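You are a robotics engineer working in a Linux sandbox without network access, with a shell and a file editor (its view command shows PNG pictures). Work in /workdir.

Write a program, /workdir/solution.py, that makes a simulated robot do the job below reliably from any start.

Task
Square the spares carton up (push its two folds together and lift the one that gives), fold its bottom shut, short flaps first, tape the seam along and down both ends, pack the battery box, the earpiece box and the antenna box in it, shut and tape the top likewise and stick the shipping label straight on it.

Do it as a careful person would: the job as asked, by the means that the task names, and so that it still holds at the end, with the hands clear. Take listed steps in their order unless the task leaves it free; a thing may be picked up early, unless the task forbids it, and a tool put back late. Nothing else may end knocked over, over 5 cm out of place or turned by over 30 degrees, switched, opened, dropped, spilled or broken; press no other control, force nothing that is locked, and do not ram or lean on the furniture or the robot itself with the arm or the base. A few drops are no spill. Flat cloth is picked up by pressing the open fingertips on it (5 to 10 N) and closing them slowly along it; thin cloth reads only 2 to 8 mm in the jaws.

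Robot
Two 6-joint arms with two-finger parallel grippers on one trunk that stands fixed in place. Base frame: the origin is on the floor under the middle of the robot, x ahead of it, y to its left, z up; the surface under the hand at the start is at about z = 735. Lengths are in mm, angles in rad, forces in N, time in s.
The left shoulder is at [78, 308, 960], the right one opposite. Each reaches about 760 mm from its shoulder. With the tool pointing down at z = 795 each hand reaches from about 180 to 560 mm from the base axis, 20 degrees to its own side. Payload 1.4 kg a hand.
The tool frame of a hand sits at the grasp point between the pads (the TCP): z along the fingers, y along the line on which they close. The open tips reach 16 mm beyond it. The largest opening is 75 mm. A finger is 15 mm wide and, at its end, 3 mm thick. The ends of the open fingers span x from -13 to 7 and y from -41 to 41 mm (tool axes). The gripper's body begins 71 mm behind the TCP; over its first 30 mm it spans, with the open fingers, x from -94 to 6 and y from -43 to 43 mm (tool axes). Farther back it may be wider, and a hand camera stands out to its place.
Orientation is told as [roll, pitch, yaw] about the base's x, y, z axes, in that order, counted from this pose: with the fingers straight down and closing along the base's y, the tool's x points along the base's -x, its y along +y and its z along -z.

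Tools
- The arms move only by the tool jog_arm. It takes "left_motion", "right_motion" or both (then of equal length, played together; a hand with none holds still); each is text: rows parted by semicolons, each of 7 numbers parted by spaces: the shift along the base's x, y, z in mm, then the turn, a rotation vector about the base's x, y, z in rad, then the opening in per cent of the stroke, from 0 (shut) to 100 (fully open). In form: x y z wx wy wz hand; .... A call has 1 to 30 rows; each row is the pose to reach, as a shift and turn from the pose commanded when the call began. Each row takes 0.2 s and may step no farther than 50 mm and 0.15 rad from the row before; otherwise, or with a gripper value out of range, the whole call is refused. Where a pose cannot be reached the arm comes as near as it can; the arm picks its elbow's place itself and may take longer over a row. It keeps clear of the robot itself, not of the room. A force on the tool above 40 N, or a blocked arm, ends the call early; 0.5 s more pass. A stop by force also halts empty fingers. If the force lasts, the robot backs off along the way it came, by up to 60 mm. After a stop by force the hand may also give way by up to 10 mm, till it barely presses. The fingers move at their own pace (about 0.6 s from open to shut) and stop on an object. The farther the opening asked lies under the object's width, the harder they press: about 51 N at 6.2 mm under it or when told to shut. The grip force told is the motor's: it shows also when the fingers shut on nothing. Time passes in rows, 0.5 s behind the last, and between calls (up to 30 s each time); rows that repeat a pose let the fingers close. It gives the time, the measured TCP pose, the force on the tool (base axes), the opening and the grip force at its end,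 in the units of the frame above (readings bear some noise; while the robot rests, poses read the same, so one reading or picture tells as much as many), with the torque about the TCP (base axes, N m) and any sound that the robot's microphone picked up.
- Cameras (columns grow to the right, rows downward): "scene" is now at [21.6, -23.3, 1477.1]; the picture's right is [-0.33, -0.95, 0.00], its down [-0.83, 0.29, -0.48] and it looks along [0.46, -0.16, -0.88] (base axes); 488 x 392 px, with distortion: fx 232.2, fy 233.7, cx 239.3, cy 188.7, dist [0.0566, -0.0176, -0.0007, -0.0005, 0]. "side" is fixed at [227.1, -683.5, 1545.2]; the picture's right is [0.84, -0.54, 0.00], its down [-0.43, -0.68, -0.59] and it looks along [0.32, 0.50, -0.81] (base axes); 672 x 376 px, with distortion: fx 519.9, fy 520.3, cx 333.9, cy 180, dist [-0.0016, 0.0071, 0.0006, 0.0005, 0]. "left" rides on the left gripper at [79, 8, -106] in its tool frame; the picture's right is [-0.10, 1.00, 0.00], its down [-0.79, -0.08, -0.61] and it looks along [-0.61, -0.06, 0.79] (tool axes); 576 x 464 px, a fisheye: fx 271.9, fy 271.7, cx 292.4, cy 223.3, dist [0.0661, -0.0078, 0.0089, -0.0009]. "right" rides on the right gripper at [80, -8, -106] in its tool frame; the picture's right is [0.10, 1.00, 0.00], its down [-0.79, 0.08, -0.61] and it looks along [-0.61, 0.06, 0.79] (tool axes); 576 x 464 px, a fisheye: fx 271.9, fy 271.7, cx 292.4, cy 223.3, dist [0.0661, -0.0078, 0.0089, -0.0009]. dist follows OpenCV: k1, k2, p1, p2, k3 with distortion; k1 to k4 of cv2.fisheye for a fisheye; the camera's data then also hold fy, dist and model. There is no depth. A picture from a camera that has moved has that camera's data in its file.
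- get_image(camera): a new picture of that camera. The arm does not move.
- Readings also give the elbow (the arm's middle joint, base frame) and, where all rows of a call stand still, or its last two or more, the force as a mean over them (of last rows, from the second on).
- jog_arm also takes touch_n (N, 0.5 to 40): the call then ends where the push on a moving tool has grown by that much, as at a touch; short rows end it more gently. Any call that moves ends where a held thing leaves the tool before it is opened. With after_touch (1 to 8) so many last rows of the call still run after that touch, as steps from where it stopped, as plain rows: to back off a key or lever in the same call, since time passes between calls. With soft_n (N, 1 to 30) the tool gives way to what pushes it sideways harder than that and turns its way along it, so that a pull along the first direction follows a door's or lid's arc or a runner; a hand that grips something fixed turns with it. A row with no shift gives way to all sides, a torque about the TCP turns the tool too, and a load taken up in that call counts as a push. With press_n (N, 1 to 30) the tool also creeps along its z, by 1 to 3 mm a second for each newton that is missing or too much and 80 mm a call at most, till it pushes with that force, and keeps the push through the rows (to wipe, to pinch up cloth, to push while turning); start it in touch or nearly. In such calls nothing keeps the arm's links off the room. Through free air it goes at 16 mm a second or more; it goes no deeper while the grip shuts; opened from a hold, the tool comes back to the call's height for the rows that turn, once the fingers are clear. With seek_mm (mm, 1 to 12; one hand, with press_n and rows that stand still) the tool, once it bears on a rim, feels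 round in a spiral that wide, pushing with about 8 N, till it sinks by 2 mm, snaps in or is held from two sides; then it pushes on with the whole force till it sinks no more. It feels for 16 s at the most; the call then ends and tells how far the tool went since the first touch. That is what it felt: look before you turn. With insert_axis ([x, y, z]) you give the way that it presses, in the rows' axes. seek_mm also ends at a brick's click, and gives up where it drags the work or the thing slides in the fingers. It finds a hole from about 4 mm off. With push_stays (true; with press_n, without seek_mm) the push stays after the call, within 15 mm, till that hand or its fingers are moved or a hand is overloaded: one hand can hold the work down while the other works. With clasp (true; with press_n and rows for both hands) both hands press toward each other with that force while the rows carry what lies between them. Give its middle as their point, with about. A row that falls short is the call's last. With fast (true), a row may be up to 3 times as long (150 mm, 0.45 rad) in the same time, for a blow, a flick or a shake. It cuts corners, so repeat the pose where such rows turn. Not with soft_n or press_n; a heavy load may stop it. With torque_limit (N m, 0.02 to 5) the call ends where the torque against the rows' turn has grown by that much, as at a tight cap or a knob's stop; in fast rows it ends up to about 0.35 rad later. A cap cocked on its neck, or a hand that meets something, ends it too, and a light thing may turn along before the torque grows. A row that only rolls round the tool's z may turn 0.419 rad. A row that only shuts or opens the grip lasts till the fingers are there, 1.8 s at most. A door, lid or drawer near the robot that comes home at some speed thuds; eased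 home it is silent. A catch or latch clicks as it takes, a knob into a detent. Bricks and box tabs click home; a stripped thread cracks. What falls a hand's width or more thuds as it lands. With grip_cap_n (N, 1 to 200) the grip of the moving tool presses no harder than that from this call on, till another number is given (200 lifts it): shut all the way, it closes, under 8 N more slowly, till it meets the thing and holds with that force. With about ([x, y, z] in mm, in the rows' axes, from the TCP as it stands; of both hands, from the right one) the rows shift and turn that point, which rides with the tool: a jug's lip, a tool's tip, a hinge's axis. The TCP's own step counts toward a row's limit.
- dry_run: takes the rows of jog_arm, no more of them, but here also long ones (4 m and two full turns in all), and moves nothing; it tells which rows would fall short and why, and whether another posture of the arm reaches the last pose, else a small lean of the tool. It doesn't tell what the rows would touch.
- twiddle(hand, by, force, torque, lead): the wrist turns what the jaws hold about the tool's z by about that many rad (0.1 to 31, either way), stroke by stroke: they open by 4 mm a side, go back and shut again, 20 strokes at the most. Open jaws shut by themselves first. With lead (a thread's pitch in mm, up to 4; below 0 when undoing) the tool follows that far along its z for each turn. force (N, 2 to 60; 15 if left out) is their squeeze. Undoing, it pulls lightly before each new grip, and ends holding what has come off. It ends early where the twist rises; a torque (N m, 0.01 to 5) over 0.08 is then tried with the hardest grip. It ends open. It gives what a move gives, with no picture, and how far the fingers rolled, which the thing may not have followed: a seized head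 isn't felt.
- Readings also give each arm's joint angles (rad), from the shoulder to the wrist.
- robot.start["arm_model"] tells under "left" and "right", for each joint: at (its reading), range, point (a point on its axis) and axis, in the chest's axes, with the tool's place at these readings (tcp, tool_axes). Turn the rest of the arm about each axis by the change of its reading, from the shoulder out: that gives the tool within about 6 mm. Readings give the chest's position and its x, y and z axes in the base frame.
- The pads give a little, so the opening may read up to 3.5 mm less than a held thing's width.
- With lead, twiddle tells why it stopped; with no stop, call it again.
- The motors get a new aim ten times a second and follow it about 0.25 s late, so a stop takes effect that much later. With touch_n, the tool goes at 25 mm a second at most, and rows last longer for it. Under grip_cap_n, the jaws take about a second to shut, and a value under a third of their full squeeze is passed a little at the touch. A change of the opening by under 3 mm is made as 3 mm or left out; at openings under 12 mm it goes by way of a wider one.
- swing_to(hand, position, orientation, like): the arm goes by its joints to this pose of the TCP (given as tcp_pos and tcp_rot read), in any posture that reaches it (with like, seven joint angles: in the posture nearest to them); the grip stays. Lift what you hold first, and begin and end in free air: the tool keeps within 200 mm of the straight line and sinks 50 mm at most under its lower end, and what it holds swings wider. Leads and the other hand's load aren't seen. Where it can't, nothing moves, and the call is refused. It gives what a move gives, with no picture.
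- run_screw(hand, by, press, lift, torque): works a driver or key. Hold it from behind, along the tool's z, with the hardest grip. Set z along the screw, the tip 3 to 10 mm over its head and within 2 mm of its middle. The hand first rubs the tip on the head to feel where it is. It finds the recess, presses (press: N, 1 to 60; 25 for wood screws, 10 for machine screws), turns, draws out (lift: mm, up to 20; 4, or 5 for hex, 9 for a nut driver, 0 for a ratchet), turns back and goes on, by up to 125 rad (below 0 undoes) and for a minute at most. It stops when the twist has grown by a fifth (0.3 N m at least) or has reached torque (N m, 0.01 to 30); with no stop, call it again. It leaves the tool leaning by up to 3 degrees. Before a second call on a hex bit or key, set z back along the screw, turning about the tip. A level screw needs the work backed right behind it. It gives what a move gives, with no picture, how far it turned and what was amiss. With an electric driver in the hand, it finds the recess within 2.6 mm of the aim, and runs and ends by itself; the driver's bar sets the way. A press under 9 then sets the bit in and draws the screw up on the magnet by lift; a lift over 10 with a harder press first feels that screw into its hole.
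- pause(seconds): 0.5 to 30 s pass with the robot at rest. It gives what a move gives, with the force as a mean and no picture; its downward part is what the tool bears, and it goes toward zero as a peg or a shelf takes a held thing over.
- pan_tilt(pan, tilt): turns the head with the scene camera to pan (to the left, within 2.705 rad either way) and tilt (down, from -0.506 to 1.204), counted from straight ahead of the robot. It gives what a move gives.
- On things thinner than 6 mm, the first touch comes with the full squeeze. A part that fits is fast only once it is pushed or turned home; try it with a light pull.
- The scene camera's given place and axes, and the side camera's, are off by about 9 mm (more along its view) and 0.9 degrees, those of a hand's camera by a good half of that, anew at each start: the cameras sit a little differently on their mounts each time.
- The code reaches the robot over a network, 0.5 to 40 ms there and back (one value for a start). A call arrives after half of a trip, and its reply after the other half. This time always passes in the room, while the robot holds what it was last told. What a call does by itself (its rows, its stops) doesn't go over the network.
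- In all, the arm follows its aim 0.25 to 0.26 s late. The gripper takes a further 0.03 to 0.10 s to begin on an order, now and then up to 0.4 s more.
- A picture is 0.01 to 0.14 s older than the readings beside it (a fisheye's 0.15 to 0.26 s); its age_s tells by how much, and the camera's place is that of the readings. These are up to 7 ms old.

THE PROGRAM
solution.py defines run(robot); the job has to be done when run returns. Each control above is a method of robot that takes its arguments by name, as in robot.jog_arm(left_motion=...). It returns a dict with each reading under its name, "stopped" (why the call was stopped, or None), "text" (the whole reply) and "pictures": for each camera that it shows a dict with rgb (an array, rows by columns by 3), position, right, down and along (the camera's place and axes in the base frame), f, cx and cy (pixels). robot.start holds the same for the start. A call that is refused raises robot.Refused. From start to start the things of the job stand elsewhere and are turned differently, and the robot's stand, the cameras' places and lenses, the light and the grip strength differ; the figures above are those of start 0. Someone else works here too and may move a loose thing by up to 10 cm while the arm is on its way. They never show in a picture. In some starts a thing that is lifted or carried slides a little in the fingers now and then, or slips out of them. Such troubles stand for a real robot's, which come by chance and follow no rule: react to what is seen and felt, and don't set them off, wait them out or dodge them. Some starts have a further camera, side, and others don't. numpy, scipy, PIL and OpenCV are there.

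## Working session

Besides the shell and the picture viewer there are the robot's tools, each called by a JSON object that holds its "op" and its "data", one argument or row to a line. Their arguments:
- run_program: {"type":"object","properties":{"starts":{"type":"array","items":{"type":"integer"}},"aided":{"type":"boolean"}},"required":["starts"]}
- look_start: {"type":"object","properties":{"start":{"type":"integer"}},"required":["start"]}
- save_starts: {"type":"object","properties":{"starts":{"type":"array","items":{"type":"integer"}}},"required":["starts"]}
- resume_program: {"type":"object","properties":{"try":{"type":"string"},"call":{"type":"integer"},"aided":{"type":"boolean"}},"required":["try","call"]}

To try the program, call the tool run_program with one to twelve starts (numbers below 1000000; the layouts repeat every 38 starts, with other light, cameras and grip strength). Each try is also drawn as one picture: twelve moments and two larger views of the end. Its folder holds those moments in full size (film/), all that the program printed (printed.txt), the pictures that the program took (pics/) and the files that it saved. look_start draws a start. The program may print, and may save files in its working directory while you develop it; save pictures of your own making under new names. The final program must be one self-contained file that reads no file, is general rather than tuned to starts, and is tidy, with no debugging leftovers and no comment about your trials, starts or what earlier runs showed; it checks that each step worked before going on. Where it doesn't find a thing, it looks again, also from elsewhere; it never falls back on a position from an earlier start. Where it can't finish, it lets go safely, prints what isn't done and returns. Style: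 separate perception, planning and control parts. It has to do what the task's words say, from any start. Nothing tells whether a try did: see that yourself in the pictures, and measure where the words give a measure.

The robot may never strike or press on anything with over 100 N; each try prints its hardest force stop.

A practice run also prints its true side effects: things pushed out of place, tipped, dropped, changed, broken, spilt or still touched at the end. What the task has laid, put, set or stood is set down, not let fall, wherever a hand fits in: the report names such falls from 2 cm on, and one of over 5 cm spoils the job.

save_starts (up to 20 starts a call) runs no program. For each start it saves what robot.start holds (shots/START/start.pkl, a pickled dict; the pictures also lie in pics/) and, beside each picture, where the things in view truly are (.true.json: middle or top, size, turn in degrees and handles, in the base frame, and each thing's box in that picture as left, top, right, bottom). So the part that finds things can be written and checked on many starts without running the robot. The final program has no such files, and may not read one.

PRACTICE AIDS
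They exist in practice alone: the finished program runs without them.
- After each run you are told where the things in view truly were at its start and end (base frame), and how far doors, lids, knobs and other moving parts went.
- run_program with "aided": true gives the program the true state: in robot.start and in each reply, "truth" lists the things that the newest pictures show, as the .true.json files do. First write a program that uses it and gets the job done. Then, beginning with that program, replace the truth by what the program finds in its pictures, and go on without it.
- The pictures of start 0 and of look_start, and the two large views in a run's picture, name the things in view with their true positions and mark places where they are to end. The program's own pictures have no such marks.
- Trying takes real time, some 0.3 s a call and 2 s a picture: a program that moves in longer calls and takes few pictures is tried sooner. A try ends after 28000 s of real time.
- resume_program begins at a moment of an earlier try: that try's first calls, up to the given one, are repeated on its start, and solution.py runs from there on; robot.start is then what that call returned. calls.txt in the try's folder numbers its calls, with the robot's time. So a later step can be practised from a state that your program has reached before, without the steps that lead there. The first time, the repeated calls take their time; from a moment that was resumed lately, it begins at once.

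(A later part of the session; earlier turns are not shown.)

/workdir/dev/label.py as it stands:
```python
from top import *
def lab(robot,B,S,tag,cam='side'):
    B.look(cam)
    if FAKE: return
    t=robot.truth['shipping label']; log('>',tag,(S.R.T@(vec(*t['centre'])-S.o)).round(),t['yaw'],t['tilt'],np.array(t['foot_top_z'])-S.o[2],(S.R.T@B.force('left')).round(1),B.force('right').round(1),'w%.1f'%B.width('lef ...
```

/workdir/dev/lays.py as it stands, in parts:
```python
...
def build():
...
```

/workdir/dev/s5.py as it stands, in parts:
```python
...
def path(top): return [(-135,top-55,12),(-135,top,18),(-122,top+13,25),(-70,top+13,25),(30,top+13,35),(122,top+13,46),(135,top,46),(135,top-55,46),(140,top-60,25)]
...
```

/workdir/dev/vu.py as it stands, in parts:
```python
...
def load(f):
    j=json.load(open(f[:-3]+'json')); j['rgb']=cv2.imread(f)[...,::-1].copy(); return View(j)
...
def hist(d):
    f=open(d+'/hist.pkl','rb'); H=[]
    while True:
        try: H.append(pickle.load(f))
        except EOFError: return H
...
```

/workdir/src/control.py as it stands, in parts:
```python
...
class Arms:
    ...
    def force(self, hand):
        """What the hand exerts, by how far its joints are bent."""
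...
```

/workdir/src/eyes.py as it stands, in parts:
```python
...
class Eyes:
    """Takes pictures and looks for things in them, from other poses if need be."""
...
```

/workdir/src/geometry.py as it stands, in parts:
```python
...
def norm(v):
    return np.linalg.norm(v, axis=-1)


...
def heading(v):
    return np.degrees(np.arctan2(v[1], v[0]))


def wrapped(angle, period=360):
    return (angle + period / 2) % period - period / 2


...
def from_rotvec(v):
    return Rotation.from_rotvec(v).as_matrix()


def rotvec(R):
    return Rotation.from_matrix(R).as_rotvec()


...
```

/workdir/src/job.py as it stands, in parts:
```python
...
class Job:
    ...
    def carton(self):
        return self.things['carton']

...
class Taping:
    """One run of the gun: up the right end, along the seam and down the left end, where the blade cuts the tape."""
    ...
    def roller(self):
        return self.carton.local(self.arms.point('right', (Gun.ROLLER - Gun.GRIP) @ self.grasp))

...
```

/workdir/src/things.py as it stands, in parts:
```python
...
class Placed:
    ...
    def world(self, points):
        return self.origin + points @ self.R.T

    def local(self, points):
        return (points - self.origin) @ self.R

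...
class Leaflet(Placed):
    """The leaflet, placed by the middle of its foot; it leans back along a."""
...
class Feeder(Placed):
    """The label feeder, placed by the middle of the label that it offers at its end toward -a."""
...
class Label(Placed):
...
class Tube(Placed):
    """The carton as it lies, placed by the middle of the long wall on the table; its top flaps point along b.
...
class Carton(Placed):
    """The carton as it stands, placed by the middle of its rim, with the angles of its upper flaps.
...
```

```bash
cd /workdir/dev; cat dbg.py fake.py vs.py vu.py lays.py deckfit.py; cat ../solution.py; ls ../runs | tail -5; ls ../runs/075*; cat tape.py
```

```text
import pickle,os,sys,json,time,traceback,numpy as np
np.set_printoptions(precision=1,suppress=True,linewidth=200)
_f=None
def log(*a):
    global _f
    if _f is None: _f=open('log.txt','a')
    print(*a,file=_f,flush=True)
class Spy:
    """dev wrapper: logs every call"""
    def __init__(s,robot):
        s._r=robot; s.start=robot.start; s.Refused=robot.Refused; s.n=0; s.truth={}; s.hist=open('hist.pkl','ab'); s.last=robot.start
        s._t(robot.start); s.t0=time.time()
    def _t(s,r):
        for t in r.get('truth') or []: s.truth[t['name']]=t
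    def __getattr__(s,name):
        f=getattr(s._r,name)
        def g(**kw):
            s.n+=1
            try: r=f(**kw)
            except s.Refused as e:
                log('#%d %s REFUSED %s'%(s.n,name,e)); raise
            s._t(r)
            if r.get('truth'): s.last=r
            pickle.dump((s.n,name,kw,{k:v for k,v in r.items() if k!='pictures'}),s.hist); s.hist.flush()
            if name!='get_image':
                hs=[h for h in('left','right') if h+'_motion' in kw or kw.get('hand')==h]
                o={k:v for k,v in kw.items() if 'motion' not in k}
                known=('stopped','text','t','truth','pictures','chest position','chest axes','head pan, tilt')
                ex={k:v for k,v in r.items() if k not in known and not any(k==h+x for h in('left','right') for x in('_tcp_pos','_tcp_rot','_wrist_force','_torque','_width','_grip_force','_joint angles','_elbow','_mean force'," joints allow a turn about the tool's z of"))}
                log('#%d t%.0f'%(s.n,r.get('t',0)),name if name!='jog_arm' else '',o or '',*['%s %s F%s w%.1f'%(h[0].upper(),np.array(r[h+'_tcp_pos']).round().astype(int),np.array(r[h+'_wrist_force']).round().astype(int),r[h+'_width']) for h in hs if h+'_tcp_pos' in r],'STOP '+str(r['stopped']) if r.get('stopped') else '',ex or '')
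            else: log('#%d pic %s'%(s.n,kw['camera']))
            return r
        return g
    def carton(s,tag=''):
        T=s.truth
        log(tag,'CARTON',{k.replace('spares carton','').replace(' flap','').strip():(t.get('now') if 'now' in t else (t.get('centre',t.get('top')),t.get('yaw'),t.get('tilt'))) for k,t in T.items() if 'carton' in k})
    def brief(s,tag=''):
        T=s.truth; g=lambda k:T.get('spares carton '+k,{}).get('now','?')
        c=T.get('spares carton',{})
        log('   ',tag,'carton',c.get('centre'),c.get('yaw'),c.get('tilt'),'wall',g('left wall'),g('right wall'),'bot LRFB',[g(k+' bottom flap') for k in('left','right','front','back')],'top',[g(k+' top flap') for k in('left','right','front','back')])
def keep(B,extra=None):
    """remember the controller state after this call, for resume"""
    pickle.dump((B.robot.n,np.array(B.state['left_tcp_pos']+B.state['right_tcp_pos']),B.state['t'],{k:v for k,v in B.__dict__.items() if k not in('robot','state')},B.robot.truth,extra),open('keep.pkl','ab'))
def restore(B,run,call):
    import glob
    f=open(glob.glob('/workdir/runs/'+run+'*')[0]+'/keep.pkl','rb'); got=None
    while True:
        try: k=pickle.load(f)
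        except EOFError: break
        if k[0]<=call: got=k
    B.__dict__.update(got[3]); B.robot.truth={**got[4],**B.robot.truth}; B.robot.n=call
    if 'left_tcp_pos' in B.state: log('restore err',np.abs(got[1]-np.array(B.state['left_tcp_pos']+B.state['right_tcp_pos'])).max())
    return got[5]
def watch(B):
    old=B.play
    def play(*a,**k):
        r=old(*a,**k); d=B.__dict__.pop('play'); keep(B); B.play=d; return r
    B.play=play
"""offline dry test: python3 dev/fake.py START | python3 dev/fake.py TRYDIR CALL(in its hist)"""
import sys,os,pickle,runpy,copy
sys.path.insert(0,'/workdir/dev')
from kin import *
class Fake:
    fake=1
    class Refused(Exception): pass
    def __init__(s,start):
        s.start=start; s.st={k:v for k,v in start.items() if k not in('pictures','arm_model')}; s.st['stopped']=None
    def jog_arm(s,**kw):
        s.st=dict(s.st)
        for h in('left','right'):
            if h+'_motion' not in kw: continue
            rows=np.array([[float(x) for x in r.split()] for r in kw[h+'_motion'].split(';')])
            prev=np.zeros(7)
            for r in rows:
                assert np.linalg.norm(r[:3]-prev[:3])<=50.01 and (Rot.from_rotvec(r[3:6])*Rot.from_rotvec(prev[3:6]).inv()).magnitude()<=0.1501,'step'
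                prev=r
            p=np.array(s.st[h+'_tcp_pos'])+r[:3]; R=Rot.from_rotvec(r[3:6]).as_matrix()@from_rpy(s.st[h+'_tcp_rot'])
            s.st[h+'_tcp_pos']=list(p); s.st[h+'_tcp_rot']=list(to_rpy(R)); s.st[h+'_width']=r[6]*.749
            s.st[h+'_joint angles']=readings_of(h,ik(h,p,R)[0])
        s.st['t']+=0.2*len(rows)+0.5
        return s.st
    def get_image(s,camera): return {'pictures':{camera:s.start['pictures'][camera]}}
    def pause(s,**kw): return s.st
    def pan_tilt(s,**kw): return s.st
if __name__=='__main__':
    if len(sys.argv)==2: 
        import json,glob
        st=pickle.load(open(f'/workdir/shots/{sys.argv[1]}/start.pkl','rb'))
        st['truth']=[t for f in glob.glob(f'/workdir/shots/{sys.argv[1]}/pics/*.true.json') for t in json.load(open(f))['things']]
    else:
        from vu import hist
        import glob
        d=glob.glob('/workdir/runs/'+sys.argv[1]+'*')[0]
        st=pickle.load(open('/workdir/shots/%d/start.pkl'%(int(d.split('start')[1])%38),'rb'))
        for n,name,kw,r in hist(d):
            if n<=int(sys.argv[2]): st.update(r)
    st.setdefault('truth',[]).insert(0,{'name':'red tape gun','centre':[464,-516,764],'yaw':10,'tilt':0})
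    os.makedirs('/tmp/fk',exist_ok=True); os.chdir('/tmp/fk')
    for f in('log.txt','hist.pkl'):
        if os.path.exists(f): os.remove(f)
    os.environ['FAKE']='1'
    runpy.run_path('/workdir/solution.py')['run'](Fake(st)); print('fake ok')
"""vision test helpers"""
import sys,glob,json,pickle,os
sys.path[:0]=['/workdir/src','/workdir/dev']
from perception import *
from mont import mont
from lay import layout
np.set_printoptions(precision=1,suppress=True,linewidth=200)
def pose_of(st,h): return vec(*st[h+'_tcp_pos']),Rotation.from_euler('xyz',st[h+'_tcp_rot']).as_matrix()@DOWN
def arms_of(st):
    M=[];Rr=[]
    for h in HANDS:
        m,r=arm_balls(h,solve(h,*pose_of(st,h))[0],tool_balls(st[h+'_width']/.75)); M.append(m); Rr.append(r+np.r_[[22]*9,[12]*(len(r)-9)])
    return Balls(np.concatenate(M),np.concatenate(Rr))
def shot(i,cam='scene'):
    st=pickle.load(open(f'/workdir/shots/{i}/start.pkl','rb')); return st['pictures'][cam],st
def draw(P,things,scale=3,box=None):
    im=cv2.resize(P.rgb.astype(np.uint8)[...,::-1],None,fx=scale,fy=scale,interpolation=cv2.INTER_CUBIC)
    for t in things:
        F=t.faces(); (f,c,s),ac,ol=P.edges(F,7.); px=P.camera.project(F[f,c]*(1-s)+F[f,(c+1)%4]*s)
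        for p,o in zip(px,ol): cv2.circle(im,tuple((((p+.5)*scale-.5)*4).round().astype(int).tolist()),4,(0,255,0) if o else (255,255,0),-1,cv2.LINE_AA,2)
    if box is not None: x0,y0,x1,y1=[int(max(v,0)*scale) for v in box]; im=im[y0:y1,x0:x1]
    return im
import sys,glob,json,cv2,pickle,os
sys.path.insert(0,'/workdir/dev')
from cam import *; from mont import mont
np.set_printoptions(precision=1,suppress=True,linewidth=200)
def load(f):
    j=json.load(open(f[:-3]+'json')); j['rgb']=cv2.imread(f)[...,::-1].copy(); return View(j)
def last(): return sorted(glob.glob('/workdir/runs/*'),key=lambda s:int(s.split('/')[-1].split('_')[0]))[-1]
def hist(d):
    f=open(d+'/hist.pkl','rb'); H=[]
    while True:
        try: H.append(pickle.load(f))
        except EOFError: return H
def ortho(V,c,z,size,res=0.5,yaw=0,grid=20):
    """image up = +x, left=+y"""
    a=np.arange(size[0]/2,-size[0]/2,-res); b=np.arange(size[1]/2,-size[1]/2,-res)
    A,Bm=np.meshgrid(a,b,indexing='ij')
    P=np.stack([A,Bm,0*A],-1)@rz(yaw).T+vec(c[0],c[1],z)
    im=V.sample(P)[...,::-1].copy()
    if grid:
        for g in range(-1000,1000,grid):
            r=int(round((size[0]/2-g)/res)); cc=int(round((size[1]/2-g)/res))
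            if 0<=r<im.shape[0]:
                im[r,::4]=(255,255,0); cv2.putText(im,str(g),(0,r),0,0.35,(255,0,0),1)
            if 0<=cc<im.shape[1]:
                im[::4,cc]=(255,255,0); cv2.putText(im,str(g),(cc,im.shape[0]-4),0,0.35,(255,0,0),1)
    return im
"""approximate full layouts of the 38 starts"""
from vs import *
from planning import *
def build():
    out={}
    for i in range(38):
        T=layout(i)
        if i+38<58: T={**layout(i+38),**T}
        tb=None
        for j in (i,i+38):
            if j<58 and tb is None:
                data,st=shot(j); A=arms_of(st); m=find_mount(Picture(data,A)); P=Picture(data,A,m); tb=find_table(P)
        tb=Table(round(tb.x/50)*50,round((tb.y-20)/50)*50+20,0); g=lambda k,dy=0:(*T[k]['centre'][:2],T[k]['yaw']+dy)
        fl=find_flat(P,Tube(440,-170,-90),200,range(-180,0,6),tb)
        out[i]=dict(table=tb,leaflet=Leaflet(T['leaflet']['centre'][0]-96,T['leaflet']['centre'][1],T['leaflet']['yaw']+90) if 'leaflet' in T else Leaflet(tb.x+470,tb.y-497,0),
          feeder=Feeder(*g('shipping label',90)),gun=Gun(*g('red tape gun')) if 'red tape gun' in T else Gun(tb.x+214,tb.y-836,10),
          flat=Tube(*g('spares carton')) if 'spares carton' in T else fl or {0:Tube(500,-195,-90),1:Tube(500,-160,-118)}[i],boxes=[Box(*g(k),k) for k in BOX_SIZES])
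    pickle.dump(out,open('/workdir/dev/lays.pkl','wb'))
def get(): return pickle.load(open('/workdir/dev/lays.pkl','rb'))
if __name__=='__main__': build()
import sys,time; sys.path[:0]=['/workdir/dev']
from vs import *
import perception
def fit(items,p):
    S=[]
    setp=lambda p:setattr(Deck,'TOP',sheet(vec(p[0],-p[2],p[3]),2*p[2]*EY,(p[1]-p[0])*EX)); setp(p)
    for data,st,T in items:
        A=arms_of(st); P0=Picture(data,A); m=find_mount(P0)
        if m is None: continue
        P=Picture(data,A,m); tb=find_table(P); R=[]
        if tb is None: continue
        for k in list(BOX_SIZES)+['shipping label']:
            if k not in T: continue
            t=T[k]; o=find_box(P,Box(*t['centre'][:2],0,k),40,tb) if k in BOX_SIZES else find_feeder(P,Feeder(*t['centre'][:2],0),40,tb)
            if o is not None and norm(o.xy-t['centre'][:2])<20: z=t['centre'][2]+5*(k in BOX_SIZES); R.append(((vec(o.x,o.y,z)-P.camera.position)@P.camera.R,vec(*t['centre'][:2],z)))
        if R: S.append((data,P0,R))
    def res(p):
        setp(p); out=[];F=[]
        for data,P0,R in S:
            m=find_mount(P0); C=Camera(data,m)
            out.append(np.mean([(C.onto(C.position+C.R@r,t[2])-t)[:2] for r,t in R],0)); F.append(np.r_[m[0],np.degrees(rotvec(m[1]))*10] if m else np.zeros(6))
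        out=np.array(out); F=np.array(F); return np.r_[out.ravel(),F.mean(0)*np.sqrt(len(S))*.4],out,F
    for it in range(3):
        r,out,F=res(p); print(p,out.mean(0),out.std(0),F.mean(0),F.std(0),len(S))
        J=np.column_stack([(res(p+d)[0]-res(p-d)[0])/(2*d.sum()) for d in np.eye(4)*2]); w=1/(1+(r/5)**2)
        p=p-np.linalg.solve((J.T*w)@J+np.eye(4)*.05,(J.T*w)@r)
    r,out,F=res(p); print(p,out.mean(0),out.std(0),F.mean(0),F.std(0),np.abs(out).max(0))
if __name__=='__main__': fit([(*shot(i),layout(i)) for i in range(58)],vec(153,-65,395,914))
import sys,os
sys.path.insert(0,'/workdir/dev')
from label import *
def run(robot):
    robot=Spy(robot); B=Body(robot); restore(B,'074',580); watch(B)
    S=Stand(485,-151,836,d(-44)); N=44
    at=lambda s,z,t,**k:tip(S.o+s*S.a+N*S.b+z*EZ,S.R@att(t,0,90),**k)
    B.go(left=Aim(B.aim['left'].p+40*EZ)); B.go(left=at(-30,110,72),step=25,turn=0.08); lab(robot,B,S,'over')
    for w in((-30,65,72),(-33,50,72),(-37,35,70),(-40,22,66),(-40,12,62)):
        B.go(left=at(*w),step=5); lab(robot,B,S,w)
    B.look('scene')
    T=np.array([S.o+s*S.a+N*S.b+z*EZ for s,z in((35,50),(35,4))])
    R,sc=best_attitude('right',T,tool_balls(0),B.around('right',['carton','shipping label']),attitudes(range(0,61,10),range(0,360,15),(0,))); log(tell(R),sc)
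    B.travel('right',tip(T[0],R,grip=0)); B.go(right=[tip(T[1]+4*EZ,R),tip(T[1],R,push=-8*EZ)],step=8); lab(robot,B,S,'pressed')
    B.go(left=[at(-40,16,62,grip=14)]*4); lab(robot,B,S,'open')
    for s in(-50,-62,-80,-120): B.go(left=at(s,16+(-40-s)*.25,62),step=4); lab(robot,B,S,s)
    B.travel('left',Aim(vec(330,330,950),att(20,0,0)))
    B.go(right=tip(T[0],R,push=NONE)); lab(robot,B,S,'free');  B.travel('right',Aim(vec(330,-480,950),att(20,0,0))); B.look('scene'); lab(robot,B,S,'free')
071_start14
072_start14
073_start14
074_start14
075_start14
calls.txt
film
film.png
hist.pkl
keep.pkl
log.txt
pics
printed.txt
solution.py
from job import *
ROLLER=vec(140,-49.5,0); GRIP_AT=vec(-54,-17,-4); GUN_MIDDLE=vec(33,-5,0)
GUN_BALLS=np.array([(31,7.5,0,58),(140,-49.5,15,14),(140,-49.5,-15,14),(120,-35,15,18),(120,-35,-15,18),(92,-25,0,30),(-90,-17,0,18),(-115,-17,0,18),(-140,-17,0,18)],float)
def grasp_axes(tilt,roll): return att(tilt,0,roll)
def hold_gun(B,GR):
    loc=lambda p:(p-GRIP_AT)@GR
    B.load['right']=(5.4,loc(GUN_MIDDLE)); B.point['right']=loc(ROLLER); B.held['right']=np.c_[loc(GUN_BALLS[:,:3]),GUN_BALLS[:,3]]
def drop_gun(B):
    B.load['right']=(0.0,NONE); B.point['right']=NONE; B.held['right']=None
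def gun_axes(heading,phi):
    s,c=np.sin(d(phi)),np.cos(d(phi))
    return rz(heading)@np.column_stack([(s,0,-c),(c,0,s),(0,-1,0)])
def gun_aim(S,GR,s,z,phi,push=None,n=0):
    G=S.R@gun_axes(0,phi)
    return Aim(S.o+s*S.a+n*S.b+z*EZ+G@(GRIP_AT-ROLLER),G@GR,0,push)
def gun_now(B,S,GR):
    p,R=B.pose('right'); G=S.R.T@R@GR.T
    return (S.R.T@(p-S.o)+G@(ROLLER-GRIP_AT)).round(),round(np.degrees(np.arctan2(G[0,0],-G[2,0])))
def gun_true(robot,S):
    if 'handles' not in robot.truth['red tape gun']: return '?'
    T=robot.truth['red tape gun']; c=S.R.T@(vec(*T['centre'])-S.o); h=S.R.T@(vec(*T['handles'][0])-S.o)-c
    phi=np.arctan2(-h[0],h[2])-np.arctan2(17,93); s,k=np.sin(phi),np.cos(phi)
    return (c+140*vec(s,0,-k)-49.5*vec(k,0,s)+vec(0,-h[1]*140/93,0)).round(),round(np.degrees(phi)),'n',int(c[1]),int(h[1])
def take_gun(B,c,yaw,GR):
    G=rz(yaw); p=c+G@GRIP_AT; R=G@GR
    B.travel('right',Aim(p+70*EZ,R,60)); B.go(right=Aim(p),step=15); B.go(right=[Aim(grip=g) for g in(40,30,0,0,0)])
    hold_gun(B,GR); B.go(right=Aim(p+30*EZ),step=10)
def put_gun(B,c,yaw,GR):
    G=rz(yaw); p=c+G@GRIP_AT; R=G@GR
    B.go(right=Aim(p+30*EZ,R),step=25,turn=0.1); B.go(right=Aim(p),step=10); drop_gun(B); B.go(right=[Aim()]+[Aim(grip=g) for g in(30,45,60)]); B.go(right=Aim(p+70*EZ),step=25)
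def gun_aim2(S,GR,s,z,phi,push=None,n=0,tau=0,psi=0):
    G=S.R@rz(d(psi))@rx(d(tau))@gun_axes(0,phi)
    return Aim(S.o+s*S.a+n*S.b+z*EZ+G@(GRIP_AT-ROLLER),G@GR,0,push)
def gun_pose(robot,S):
    """true roller place and (phi, tau, psi) in carton axes"""
    from scipy.optimize import least_squares
    T=robot.truth['red tape gun']
    if 'handles' not in T: return '?'
    c=S.R.T@(vec(*T['centre'])-S.o); h=S.R.T@(vec(*T['handles'][0])-vec(*T['centre'])); y0=np.degrees(np.arctan2(S.a[1],S.a[0]))
    Gof=lambda x:rz(d(x[2]))@rx(d(x[1]))@gun_axes(0,x[0])
    def res(x):
        G=Gof(x); return np.r_[(G@vec(-93,-17,0)-h)/.4,(90-abs(x[1])-T['tilt'])/.3,((np.degrees(np.arctan2(G[1,0],G[0,0]))+y0-T['yaw']+180)%360-180)/.3]
    x=min((least_squares(res,(35,t,0)) for t in(-3,3)),key=lambda r:r.cost).x
    return (c+Gof(x)@ROLLER).round().astype(int).tolist(),x.round().astype(int).tolist()
```

```bash
cd /workdir; ls runs/075_start14/pics | head; cat runs/075_start14/pics/*scene.json | head -c 600; echo; head -5 runs/075_start14/calls.txt | cut -c1-200; cat dev/mont.py dev/crop.py dev/lay.py; du -sh runs; df -h . | tail -1
python3 - <<'E'
import pickle
f=open('runs/075_start14/hist.pkl','rb');H=[]
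while 1:
    try:H.append(pickle.load(f))
    except EOFError:break
for n,name,kw,r in H[::-1]:
    if name=='get_image' and kw['camera']=='scene':
        for t in r['truth']: print(t)
        break
for n,name,kw,r in H[::-1]:
    if name=='jog_arm':
        print({k:v for k,v in r.items() if k not in('truth',)});break
E
```

```text
664_side.json
664_side.png
667_side.json
667_side.png
669_side.json
669_side.png
671_side.json
671_side.png
673_side.json
673_side.png
{"position": [27.8, 4.1, 1479.3], "right": [0.0553, -0.9985, 0.0], "down": [-0.8591, -0.0476, -0.5097], "along": [0.5089, 0.0282, -0.8604], "f": 255.7, "cx": 239.3, "cy": 188.7, "fy": 257.3, "dist": [0.0566, -0.0176, -0.0007, -0.0005, 0], "model": "radial", "age_s": 0.026}{"position": [27.8, 4.1, 1479.3], "right": [0.0552, -0.9985, 0.0], "down": [-0.8591, -0.0475, -0.5097], "along": [0.5089, 0.0281, -0.8604], "f": 255.7, "cx": 239.3, "cy": 188.7, "fy": 257.3, "dist": [0.0566, -0.0176, -0.0007, -0.0005, 0], "model": "radial", "age_s": 0.049}
1 1.4 s jog_arm
2 3.8 s jog_arm
3 5.1 s jog_arm
4 6.1 s jog_arm
5 7.4 s jog_arm
import sys,cv2,numpy as np
def mont(files,out,cols=3,scale=1.0,labels=None):
    ims=[cv2.imread(f) if isinstance(f,str) else f for f in files]
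    ims=[cv2.resize(i,None,fx=scale,fy=scale,interpolation=cv2.INTER_AREA if scale<1 else cv2.INTER_CUBIC) for i in ims]
    h=max(i.shape[0] for i in ims); w=max(i.shape[1] for i in ims)
    rows=(len(ims)+cols-1)//cols
    M=np.zeros((rows*h,cols*w,3),np.uint8)
    for k,i in enumerate(ims):
        y,x=k//cols*h,k%cols*w
        M[y:y+i.shape[0],x:x+i.shape[1]]=i
        t=labels[k] if labels else (files[k].split('/')[-1][:-4] if isinstance(files[k],str) else str(k))
        cv2.putText(M,t,(x+4,y+14),cv2.FONT_HERSHEY_SIMPLEX,0.5,(0,0,0),3)
        cv2.putText(M,t,(x+4,y+14),cv2.FONT_HERSHEY_SIMPLEX,0.5,(0,255,255),1)
    cv2.imwrite(out,M)
if __name__=='__main__':
    mont(sys.argv[4:],sys.argv[1],int(sys.argv[2]),float(sys.argv[3]))
import sys,cv2,glob
sys.path.insert(0,'/workdir/dev')
from mont import mont
# crop.py out cols scale x0,y0,x1,y1 files...
b=[int(x) for x in sys.argv[4].split(',')]
fs=sys.argv[5:]
mont([cv2.imread(f)[b[1]:b[3],b[0]:b[2]] for f in fs],sys.argv[1],int(sys.argv[2]),float(sys.argv[3]),[f.split('/')[-1][:-4] for f in fs])
import json,glob,numpy as np
def layout(i):
    T={}
    for f in glob.glob(f'/workdir/shots/{i}/pics/*.true.json'):
        for t in json.load(open(f))['things']: T[t['name']]=t
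    return T
if __name__=='__main__':
  for i in range(38):
    T=layout(i); g=lambda k:('%4d %4d %4d'%(*T[k]['centre'][:2],T[k].get('yaw',0)) if k in T else '      ?       ')
    print('%2d'%i,'|'.join(g(k) for k in('spares carton','label feeder','red tape gun','battery box','earpiece box','antenna box')))
606M	runs
/dev/vda        252G  2.4G   79G   3% /
{'name': 'spares carton', 'centre': [545.0, -88.0, 787.0], 'size': [240.0, 101.0, 4.0], 'yaw': -44.0, 'tilt': 90, 'foot_top_z': [737.0, 838.0]}
{'name': 'shipping label', 'centre': [513.0, -120.0, 840.0], 'size': [76.0, 114.0, 0.0], 'yaw': -134.0, 'tilt': 0, 'foot_top_z': [839.0, 841.0]}
{'name': 'red tape gun', 'centre': [439.0, -478.0, 764.0], 'size': [307.0, 125.0, 58.0], 'yaw': 45.0, 'tilt': 0, 'foot_top_z': [735.0, 793.0], 'handles': [[385.0, -556.0, 764.0]]}
{'name': 'spares carton back wall', 'centre': [426.0, -215.0, 787.0], 'moves': 'turns', 'axis': [0.0, 0.0, -1.0], 'pivot': [514.0, -296.0, 787.0], 'now': 90.4, 'shut_open': [90.0, 0.0]}
{'name': 'spares carton back top flap', 'centre': [455.0, -183.0, 838.0], 'handles': [[479.0, -158.0, 838.0]], 'moves': 'turns', 'axis': [-0.72, 0.69, 0.0], 'pivot': [426.0, -215.0, 838.0], 'now': 90.2, 'shut_open': [90.0, 0.0]}
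{'name': 'spares carton right top flap', 'centre': [542.0, -206.0, 834.0], 'handles': [[517.0, -182.0, 834.0]], 'moves': 'turns', 'axis': [-0.68, -0.73, 0.0], 'pivot': [574.0, -235.0, 834.0], 'now': 90.0, 'shut_open': [90.0, 0.0]}
{'name': 'spares carton right wall', 'centre': [573.0, -235.0, 787.0], 'moves': 'turns', 'axis': [0.0, 0.0, -1.0], 'pivot': [630.0, -172.0, 787.0], 'now': 89.6, 'shut_open': [90.0, 0.0]}
{'name': 'label feeder', 'centre': [626.0, 150.0, 772.0], 'size': [120.0, 118.0, 75.0], 'yaw': -90.0, 'tilt': 0, 'foot_top_z': [735.0, 810.0]}
{'name': 'spares carton left top flap', 'centre': [428.0, -97.0, 834.0], 'handles': [[454.0, -121.0, 834.0]], 'moves': 'turns', 'axis': [0.68, 0.73, 0.0], 'pivot': [397.0, -68.0, 834.0], 'now': 90.0, 'shut_open': [90.0, 0.0]}
{'name': 'spares carton front top flap', 'centre': [515.0, -119.0, 838.0], 'handles': [[491.0, -145.0, 838.0]], 'moves': 'turns', 'axis': [0.72, -0.69, 0.0], 'pivot': [545.0, -88.0, 838.0], 'now': 90.3, 'shut_open': [90.0, 0.0]}
{'name': 'spares carton left wall', 'centre': [397.0, -68.0, 787.0], 'moves': 'turns', 'axis': [0.0, 0.0, -1.0], 'pivot': [340.0, -131.0, 787.0], 'now': 89.6, 'shut_open': [90.0, 0.0]}
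{'stopped': None, 'text': "t: 802.0\nleft_tcp_pos: [329.7, 329.3, 949.3]\nleft_tcp_rot: [0.003, -0.347, -0.001]\nleft_wrist_force: [-0.7, -0.3, -0.7]\nleft_torque: [0.05, 0.01, -0.03]\nleft_width: 10.1\nleft_grip_force: 0.1\nleft_joint angles: [-0.112, -0.148, 0.0, 2.082, 0.862, 1.536, -0.106]\nleft_elbow: [40.9, 297.9, 1221.0]\nright_tcp_pos: [331.6, -481.7, 948.2]\nright_tcp_rot: [0.0, -0.349, 0.002]\nright_wrist_force: [4.5, -3.2, 1.5]\nright_torque: [0.04, -0.02, 0.08]\nright_width: 0.0\nright_grip_force: 35.4\nright_joint angles: [-0.616, 0.087, 0.0, 1.854, 0.913, 1.372, -0.59]\nright_elbow: [95.0, -325.0, 1223.0]\nright joints allow a turn about the tool's z of: [2.793, -1.396]\nchest position: [-0.1, -0.0, 960.0]\nchest axes: [[1.0, 0.0, 0.0], [0.0, 1.0, 0.0], [0.0, 0.0, 1.0]]\nhead pan, tilt: [0.056, 1.037]", 't': 802.0, 'left_tcp_pos': [329.7, 329.3, 949.3], 'left_tcp_rot': [0.003, -0.347, -0.001], 'left_wrist_force': [-0.7, -0.3, -0.7], 'left_torque': [0.05, 0.01, -0.03], 'left_width': 10.1, 'left_grip_force': 0.1, 'left_joint angles': [-0.112, -0.148, 0.0, 2.082, 0.862, 1.536, -0.106], 'left_elbow': [40.9, 297.9, 1221.0], 'right_tcp_pos': [331.6, -481.7, 948.2], 'right_tcp_rot': [0.0, -0.349, 0.002], 'right_wrist_force': [4.5, -3.2, 1.5], 'right_torque': [0.04, -0.02, 0.08], 'right_width': 0.0, 'right_grip_force': 35.4, 'right_joint angles': [-0.616, 0.087, 0.0, 1.854, 0.913, 1.372, -0.59], 'right_elbow': [95.0, -325.0, 1223.0], "right joints allow a turn about the tool's z of": [2.793, -1.396], 'chest position': [-0.1, -0.0, 960.0], 'chest axes': [[1.0, 0.0, 0.0], [0.0, 1.0, 0.0], [0.0, 0.0, 1.0]], 'head pan, tilt': [0.056, 1.037]}
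```

```bash
mkdir -p /workdir/lab && cd /workdir/lab && cp ../dev/mont.py ../dev/lay.py . && sed 's#/workdir/dev#/workdir/lab#' ../dev/crop.py > crop.py
cat > build.py <<'E'
"""python3 lab/build.py [final|dev] [TRY CALL]  -> lab/sol.py and solution.py"""
import sys,re,os
parts='geometry things perception planning control eyes job'.split()
text='\n\n'.join(re.sub(r'^from (%s) import \*\n'%'|'.join(parts),'',open(f'/workdir/src/{p}.py').read(),flags=re.M).strip('\n')+'\n' for p in parts)
open('/workdir/lab/sol.py','w').write(text)
a=sys.argv[1:]
if a and a[0]=='final': open('/workdir/solution.py','w').write(text)
elif a and a[0]=='dev':
    open('/workdir/solution.py','w').write(f"import sys\nsys.path.insert(0,'/workdir/lab')\nimport hook\nOPT=dict({','.join(a[1:])})\ndef run(robot): hook.run(robot,**OPT)\n")
print(len(text.split('\n')),'lines;',sum(len(l)>120 for l in text.split('\n')),'long')
E
cat > tru.py <<'E'
"""truth -> my things"""
import numpy as np
def true_carton(S,T):
    c=T.get('spares carton')
    if not c: return None
    if c['tilt']<25:
        ang=next((T[k]['now'] for k in('spares carton left wall','spares carton right wall') if k in T),-1)
        return S.Tube(*c['centre'][:2],c['yaw'],ang)
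    if c['tilt']<80: return 'tilt %d'%c['tilt']
    p=np.array(c['centre']); yaw=S.wrapped(c['yaw']+45,180)-45; b=S.rz(yaw)[:,1]
    bw=T.get('spares carton back wall')
    if bw: mid=(p+bw['centre'])/2
    else:
        o=[np.array(t.get('pivot',t.get('centre'))) for k,t in T.items() if k.startswith('spares carton ') and 'flap' in k and 'front' not in k]
        if not o: return 'wall %s %s'%(c['centre'],c['yaw'])
        mid=p+b*86.5*np.sign((np.mean(o,0)-p)@b)
    K=S.Carton(mid[0],mid[1],yaw,S.RIM_BOTTOM_UP if p[2]>830 else S.RIM_UPRIGHT,0,-99,-99,-99,-99); f={}
    for k,t in T.items():
        if k.startswith('spares carton ') and 'flap' in k and 'pivot' in t and t['pivot'][2]>p[2]+20:
            l=K.local(np.array(t['pivot'])); f[max(S.SIDES,key=lambda s:S.SIDES[s]@(l/[123,88,1]))]=t['now']
    sk=next((T[k]['now'] for k in('spares carton left wall','spares carton right wall') if k in T),90)
    return S.replace(K,skew=abs(90-sk),**f)
def true_thing(S,T,name):
    if name=='carton': return true_carton(S,T)
    k={'gun':'red tape gun','feeder':'shipping label','label':'shipping label'}.get(name,name); t=T.get(k)
    if not t or 'centre' not in t: return None
    x,y,z=t['centre']; yaw=t.get('yaw',0)
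    if name=='gun': return S.Gun(x,y,yaw)
    if name=='feeder': return S.Feeder(x,y,S.wrapped(yaw+90))
    if name=='label': return S.Label(x,y,S.wrapped(yaw+90),z)
    if name=='leaflet': return S.Leaflet(x-96,y,yaw+90)
    if name in S.BOX_SIZES: return S.Box(x,y,yaw,name,z-S.BOX_SIZES[name][2]/2)
def show(t):
    if t is None or isinstance(t,str): return str(t)
    n=type(t).__name__; s='%.0f %.0f %.1f'%(t.x,t.y,t.yaw)
    if n=='Tube': s+=' <%.0f'%t.angle
    if n=='Carton': s+=' %s sk%.0f LRFB %s'%('B' if t.rim>900 else 'U',t.skew,' '.join('?' if v==-99 else '%.0f'%v for v in(t.left,t.right,t.front,t.back)))
    return s
def gun_pose(S,T,K):
    """true roller place in carton axes and (lean, tau, psi)"""
    from scipy.optimize import least_squares
    t=T.get('red tape gun')
    if not t or 'handles' not in t: return None
    c=K.local(np.array(t['centre'])); h=(np.array(t['handles'][0])-t['centre'])@K.R
    Gof=lambda x:S.rz(x[2])@S.rx(x[1])@np.column_stack([(S.sin(x[0]),0,-S.cos(x[0])),(S.cos(x[0]),0,S.sin(x[0])),(0,-1,0)])
    def res(x):
        G=Gof(x); return np.r_[(G@[-93,-17,0]-h)/.4,(90-abs(x[1])-t['tilt'])/.3,S.wrapped(S.heading(G[:,0])+K.yaw-t['yaw'])/.3]
    x=min((least_squares(res,(35,k,0)) for k in(-3,3)),key=lambda r:r.cost).x
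    return c+Gof(x)@S.Gun.ROLLER,x
E
cat > hook.py <<'E'
import pickle,os,sys,time,traceback,glob,io,numpy as np
import sol as S
from tru import *
np.set_printoptions(precision=1,suppress=True,linewidth=200)
_f=None
def log(*a):
    global _f
    if _f is None: _f=open('log.txt','a')
    print(*a,file=_f,flush=True)
KNOWN=('stopped','text','t','truth','pictures','chest position','chest axes','head pan, tilt')
def caller():
    f=sys._getframe(2); names=[]
    while f:
        if type(f.f_locals.get('self')).__name__ in('Job','Taping') and f.f_code.co_name not in('repeat','<lambda>'): names.append(f.f_code.co_name)
        f=f.f_back
    return '<'.join(names[:2])
class Spy:
    def __init__(s,robot):
        s._r=robot; s.start=robot.start; s.Refused=robot.Refused; s.n=0; s.T={}; s.all={}; s.hist=open('hist.pkl','ab'); s.said=''; s.job=None; s.t=0; s.heard=''
        s._t(robot.start)
    def _t(s,r):
        if r.get('truth'): s.T={t['name']:t for t in r['truth']}; s.all.update(s.T)
    def __getattr__(s,name):
        f=getattr(s._r,name)
        def g(**kw):
            s.n+=1; who=caller()
            try: r=f(**kw)
            except s.Refused as e:
                log('#%d %s REFUSED %s'%(s.n,name,e)); raise
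            s._t(r); s.t=r.get('t',s.t)
            pickle.dump((s.n,name,kw,{k:v for k,v in r.items() if k not in('pictures','text')},who),s.hist); s.hist.flush()
            if name=='get_image': log('#%d'%s.n,who,'pic',kw['camera']); return r
            if name=='pan_tilt': return r
            hs=[h for h in S.HANDS if h+'_motion' in kw or kw.get('hand')==h]
            ex={k:v for k,v in r.items() if k not in KNOWN and not any(k==h+x for h in S.HANDS for x in('_tcp_pos','_tcp_rot','_wrist_force','_torque','_width','_grip_force','_joint angles','_elbow','_mean force'," joints allow a turn about the tool's z of"))}
            now=show(true_carton(S,s.T)) if s.T else ''
            log('#%d t%.0f'%(s.n,s.t),who,name if name!='jog_arm' else '',*['%s%s F%s w%.1f'%(h[0].upper(),np.array(r[h+'_tcp_pos']).round().astype(int),np.array(r[h+'_wrist_force']).round().astype(int),r[h+'_width']) for h in hs],'STOP '+str(r['stopped']) if r.get('stopped') else '',ex or '','| '+now if now!=s.said else '')
            s.said=now
            return r
        return g
class P(pickle.Pickler):
    def persistent_id(s,o): return 'robot' if isinstance(o,Spy) else None
def records(run,robot=None):
    class U(pickle.Unpickler):
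        def persistent_load(s,k): return robot
    f=open(glob.glob('/workdir/runs/'+run+'*')[0]+'/keep.pkl','rb')
    while True:
        try: yield U(f).load()
        except EOFError: return
class Stop(BaseException): pass
def run(robot,resume=None,upto=99,extra=None):
    spy=Spy(robot); first=0; t0=time.time()
    if resume:
        n,first,job=[k for k in records(resume[0],spy) if k[0]==resume[1]][-1]; spy.n=n
        if 'left_tcp_pos' in robot.start: job.arms.state=robot.start
    else: job=S.Job(spy)
    spy.job=job; eyes=open('eye.pkl','ab')
    S.print=lambda *a:(log('!!',*a),print('#%d'%spy.n,*a))
    find,picture,hand_picture=S.Eyes.find,S.Eyes.picture,S.Eyes.hand_picture
    def find2(s,name,*a,**k):
        t=find(s,name,*a,**k); log('   SEE',name,show(t),'| true',show(true_thing(S,spy.T,name))); return t
    def keep(f,cam):
        def g(s,*a,**k):
            p=f(s,*a,**k); pickle.dump(dict(n=spy.n,cam=cam or a[0],who=caller(),arms=p.arms,mount=None if cam is None else s.mount,things=dict(s.arms.things),truth=spy.T,
               state={k:v for k,v in s.arms.state.items() if k not in('pictures','text','truth')},grasp=job.grasp),eyes); eyes.flush(); return p
        return g
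    S.Eyes.find,S.Eyes.picture,S.Eyes.hand_picture=find2,keep(picture,'scene'),keep(hand_picture,None)
    import extras; extras.patch(S,spy,job,log)
    if extra: return getattr(extras,extra)(S,spy,job,log)
    plan=job.plan; keepf=open('keep.pkl','ab')
    def wrap(i,what,step):
        def g():
            if i>upto: raise Stop
            P(keepf).dump((spy.n,i,job)); keepf.flush()
            log('== %d %s @%d t%.0f cpu%.0f real%.0f'%(i,what,spy.n,spy.t,time.process_time(),time.time()-t0)); return step()
        return g
    steps=[(what,wrap(i,what,step),turns) for i,(what,step,turns) in enumerate(plan())][first:]
    S.Job.plan=lambda s:steps
    class J:
        def __new__(c,r): return job
    S.Job0,S.Job=S.Job,J
    job.__class__=S.Job0; S.Job0.__qualname__='Job0'
    try: S.run(spy)
    except Stop: pass
    except Exception: log(traceback.format_exc()); print(traceback.format_exc()[-700:])
    log('== END @%d t%.0f cpu%.0f real%.0f'%(spy.n,spy.t,time.process_time(),time.time()-t0))
E
cat > extras.py <<'E'
from tru import *
def patch(S,spy,job,log):
    def find_roller(picture,carton,expected):
        K=true_carton(S,spy.T); g=gun_pose(S,spy.T,carton)
        if g is None: return expected
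        log('   ROLLER read',carton.local(expected),'true',*g)
        seen=carton.world(g[0])
        return seen+(carton.origin-K.origin)*[1,1,0] if isinstance(K,S.Carton) else seen
    S.find_roller=find_roller
    move=S.Taping.move
    def move2(s,*a,**k):
        move(s,*a,**k); K=true_carton(S,spy.T); g=gun_pose(S,spy.T,K if isinstance(K,S.Carton) else s.carton)
        log('      aim',a[-1],'read',s.roller().round(),'F',(s.arms.force('right')@s.carton.R).round(),'true',*([x.round() for x in g] if g else []))
    S.Taping.move=move2
E
cat > fake.py <<'E'
"""offline smoke test of the first steps"""
import sys,os,pickle,json,glob
sys.path.insert(0,'/workdir/lab')
import hook; from hook import S,np
class Fake:
    class Refused(Exception): pass
    def __init__(s,start):
        s.start=start; s.st={k:v for k,v in start.items() if k not in('pictures','arm_model')}; s.st['stopped']=None
    def put(s,h,p,R):
        s.st[h+'_tcp_pos']=list(p); s.st[h+'_tcp_rot']=list(S.Rotation.from_matrix(R).as_euler('xyz'))
    def jog_arm(s,**kw):
        s.st=dict(s.st)
        for h in S.HANDS:
            if h+'_motion' not in kw: continue
            rows=np.array([[float(x) for x in r.split()] for r in kw[h+'_motion'].split(';')]); prev=np.zeros(7); assert len(rows)<=30
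            for r in rows:
                assert S.norm(r[:3]-prev[:3])<=50.01 and S.norm(S.rotvec(S.from_rotvec(r[3:6])@S.from_rotvec(prev[3:6]).T))<=0.1501,'step'
                prev=r
            s.put(h,np.array(s.st[h+'_tcp_pos'])+r[:3],S.from_rotvec(r[3:6])@S.Rotation.from_euler('xyz',s.st[h+'_tcp_rot']).as_matrix()); s.st[h+'_width']=max(r[6]*.749,getattr(s,'w',{}).get(h,0))
        s.st['t']+=0.2*len(rows)+0.5
        return s.st
    def swing_to(s,hand,position,orientation,like): s.st=dict(s.st); s.st[hand+'_tcp_pos']=position; s.st[hand+'_tcp_rot']=orientation; return s.st
    def get_image(s,camera): return {'pictures':{camera:s.start['pictures'][camera]}}
    def pause(s,**kw): return s.st
    def pan_tilt(s,**kw): return s.st
def start(i):
    st=pickle.load(open(f'/workdir/shots/{i}/start.pkl','rb'))
    st['truth']=[t for f in glob.glob(f'/workdir/shots/{i}/pics/*.true.json') for t in json.load(open(f))['things']]
    os.makedirs('/tmp/fk',exist_ok=True); os.chdir('/tmp/fk'); os.system('rm -f /tmp/fk/*'); return st
if __name__=='__main__': hook.run(Fake(start(sys.argv[1])),upto=int(sys.argv[2])); print(open('log.txt').read()[-3000:])
E
cd /workdir; export OMP_NUM_THREADS=1; python3 lab/build.py && python3 lab/fake.py 14 1
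```

```text
2241 lines; 24 long
#21 Trouble: the gun is not where it was.
#28 Trouble: the gun is not where it was.
#35 Trouble: the gun is not where it was.
#42 Trouble: the gun is not where it was.
#49 Trouble: the gun is not where it was.
#52 Not done: move the tape gun aside; square the carton up; stand the carton on end; fold the bottom shut; tape the bottom; turn the carton over; pack the boxes; fold the top shut; tape the top; stick the label on; put the tape gun back
0
#14 see_gun<survey pic scene
   SEE gun 471 -514 12.0 | true None
#15 see_flat<survey pic scene
   SEE carton 450 -93 -90.4 <2 | true 450 -95 -90.0 <2
#16 see_box<see_boxes pic scene
   SEE battery box 362 78 153.0 | true 361 78 -26.0
#17 see_box<see_boxes pic scene
   SEE earpiece box 302 179 45.8 | true 301 179 46.0
#18 see_box<see_boxes pic scene
   SEE antenna box 401 251 97.2 | true 401 253 -83.0
== 1 move the tape gun aside @18 t4 cpu3 real2
#19 see_gun<move_gun pic scene
   SEE gun 471 -514 12.0 | true None
#20 t5 take_gun<move_gun  R[ 422 -541  830] F[1 0 0] w44.9   
#21 take_gun<move_gun pic right
!! Trouble: the gun is not where it was.
#22 t7 let_go  L[ 330  380 1000] F[2 0 1] w74.9   
#23 t8 let_go  R[ 422 -541  830] F[1 0 0] w56.1   
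#24 t10 let_go  R[ 409 -544  938] F[1 0 0] w56.1   
== 1 move the tape gun aside @24 t10 cpu3 real3
#25 t11 see_gun<move_gun  R[ 300 -540 1000] F[1 0 0] w56.1   
#26 see_gun<move_gun pic scene
   SEE gun 471 -514 12.0 | true None
#27 t13 take_gun<move_gun  R[ 422 -541  830] F[1 0 0] w44.9   
#28 take_gun<move_gun pic right
!! Trouble: the gun is not where it was.
#29 t14 let_go  L[ 330  380 1000] F[2 0 1] w74.9   
#30 t15 let_go  R[ 422 -541  830] F[1 0 0] w56.1   
#31 t17 let_go  R[ 409 -544  938] F[1 0 0] w56.1   
== 1 move the tape gun aside @31 t17 cpu3 real3
#32 t18 see_gun<move_gun  R[ 300 -540 1000] F[1 0 0] w56.1   
#33 see_gun<move_gun pic scene
   SEE gun 471 -514 12.0 | true None
#34 t20 take_gun<move_gun  R[ 422 -541  830] F[1 0 0] w44.9   
#35 take_gun<move_gun pic right
!! Trouble: the gun is not where it was.
#36 t21 let_go  L[ 330  380 1000] F[2 0 1] w74.9   
#37 t23 let_go  R[ 422 -541  830] F[1 0 0] w56.1   
#38 t25 let_go  R[ 409 -544  938] F[1 0 0] w56.1   
== 1 move the tape gun aside @38 t25 cpu3 real3
#39 t26 see_gun<move_gun  R[ 300 -540 1000] F[1 0 0] w56.1   
#40 see_gun<move_gun pic scene
   SEE gun 471 -514 12.0 | true None
#41 t27 take_gun<move_gun  R[ 422 -541  830] F[1 0 0] w44.9   
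#42 take_gun<move_gun pic right
!! Trouble: the gun is not where it was.
#43 t29 let_go  L[ 330  380 1000] F[2 0 1] w74.9   
#44 t30 let_go  R[ 422 -541  830] F[1 0 0] w56.1   
#45 t32 let_go  R[ 409 -544  938] F[1 0 0] w56.1   
== 1 move the tape gun aside @45 t32 cpu3 real3
#46 t33 see_gun<move_gun  R[ 300 -540 1000] F[1 0 0] w56.1   
#47 see_gun<move_gun pic scene
   SEE gun 471 -514 12.0 | true None
#48 t35 take_gun<move_gun  R[ 422 -541  830] F[1 0 0] w44.9   
#49 take_gun<move_gun pic right
!! Trouble: the gun is not where it was.
#50 t36 let_go  L[ 330  380 1000] F[2 0 1] w74.9   
#51 t37 let_go  R[ 422 -541  830] F[1 0 0] w56.1   
#52 t39 let_go  R[ 409 -544  938] F[1 0 0] w56.1   
!! Not done: move the tape gun aside; square the carton up; stand the carton on end; fold the bottom shut; tape the bottom; turn the carton over; pack the boxes; fold the top shut; tape the top; stick the label on; put the tape gun back
#53 t40   R[ 300 -540 1000] F[1 0 0] w56.1   
== END @53 t40 cpu3 real3
```

```bash
cd /workdir; python3 lab/build.py dev
```

```text
2241 lines; 24 long
```

{"op": "run_program", "data": {
  "starts": [14],
  "aided": true
}}

```text
start 14: the program ran to its end; ended at 49 s after 55 calls; force stops 0; side effects: none; picture: runs/077_start14/film.png
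truly, at the start (base frame, mm): spares carton middle [450.0, -95.0, 737.0], turned -90.0 degrees; battery box middle [361.0, 78.0, 749.0], turned -26.0 degrees; spares carton inside top [405.0, -95.0, 823.0], turned -90.0 degrees; earpiece box middle [301.0, 179.0, 751.0], turned 46.0 degrees; antenna box middle [401.0, 253.0, 748.0], turned -83.0 degrees; shipping label middle [600.0, 150.0, 810.0], turned -90.0 degrees; spares carton front bottom flap middle [356.0, -95.0, 737.0], turned to 0.0 degrees (shut 90.0, open 0.0); spares carton left bottom flap middle [360.0, -60.0, 744.0], turned to 0.0 degrees (shut 90.0, open 0.0); spares carton back bottom flap middle [356.0, -265.0, 747.0], turned to 0.0 degrees (shut 90.0, open 0.0); spares carton left wall middle [450.0, -60.0, 744.0], turned to 2.0 degrees (shut 90.0, open 0.0); spares carton right bottom flap middle [360.0, -300.0, 740.0], turned to -0.0 degrees (shut 90.0, open 0.0); spares carton back wall middle [450.0, -265.0, 747.0], turned to 178.0 degrees (shut 90.0, open 0.0); spares carton right wall middle [450.0, -300.0, 740.0], turned to 2.0 degrees (shut 90.0, open 0.0); label feeder middle [626.0, 150.0, 772.0], turned -90.0 degrees; spares carton left top flap middle [540.0, -60.0, 744.0], turned to 0.0 degrees (shut 90.0, open 0.0); spares carton front top flap middle [544.0, -95.0, 737.0], turned to 0.0 degrees (shut 90.0, open 0.0)
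truly, at the end (base frame, mm): spares carton middle [450.0, -95.0, 737.0], turned -90.0 degrees; battery box middle [361.0, 78.0, 749.0], turned -26.0 degrees; spares carton inside top [405.0, -95.0, 823.0], turned -90.0 degrees; earpiece box middle [301.0, 179.0, 751.0], turned 46.0 degrees; antenna box middle [401.0, 253.0, 748.0], turned -83.0 degrees; shipping label middle [600.0, 150.0, 810.0], turned -90.0 degrees; red tape gun middle [464.0, -516.0, 764.0], turned 10.0 degrees; spares carton right bottom flap middle [360.0, -300.0, 740.0], turned to -0.0 degrees (shut 90.0, open 0.0); spares carton back bottom flap middle [356.0, -265.0, 747.0], turned to 0.0 degrees (shut 90.0, open 0.0); spares carton right wall middle [450.0, -300.0, 740.0], turned to 2.0 degrees (shut 90.0, open 0.0); spares carton back wall middle [450.0, -265.0, 747.0], turned to 178.0 degrees (shut 90.0, open 0.0); spares carton right top flap middle [540.0, -300.0, 740.0], turned to -0.0 degrees (shut 90.0, open 0.0); spares carton back top flap middle [544.0, -265.0, 747.0], turned to 0.0 degrees (shut 90.0, open 0.0); label feeder middle [626.0, 150.0, 772.0], turned -90.0 degrees
truly, parts that move: spares carton front bottom flap turns from 90 (shut) to 0 (open) degrees: 0 at the start, 0 to 0 on the way, 0 at the end; spares carton left bottom flap turns from 90 (shut) to 0 (open) degrees: 0 at the start, 0 to 0 on the way, 0 at the end; spares carton back bottom flap turns from 90 (shut) to 0 (open) degrees: 0 at the start, 0 to 0 on the way, 0 at the end; spares carton left wall turns from 90 (shut) to 0 (open) degrees: 2 at the start, 2 to 2 on the way, 2 at the end; spares carton right bottom flap turns from 90 (shut) to 0 (open) degrees: -0 at the start, -0 to -0 on the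 way, -0 at the end; spares carton back wall turns from 90 (shut) to 0 (open) degrees: 178 at the start, 178 to 178 on the way, 178 at the end; spares carton right wall turns from 90 (shut) to 0 (open) degrees: 2 at the start, 2 to 2 on the way, 2 at the end; spares carton left top flap turns from 90 (shut) to 0 (open) degrees: 0 at the start, 0 to 0 on the way, 0 at the end
#26 Trouble: the gun was not found.
#51 Trouble: the gun was not found.
#53 Not done: look the table over; move the tape gun aside; square the carton up; stand the carton on end; fold the bottom shut; tape the bottom; turn the carton over; pack the boxes; fold the top shut; tape the top; stick the label on; put the tape gun back
```

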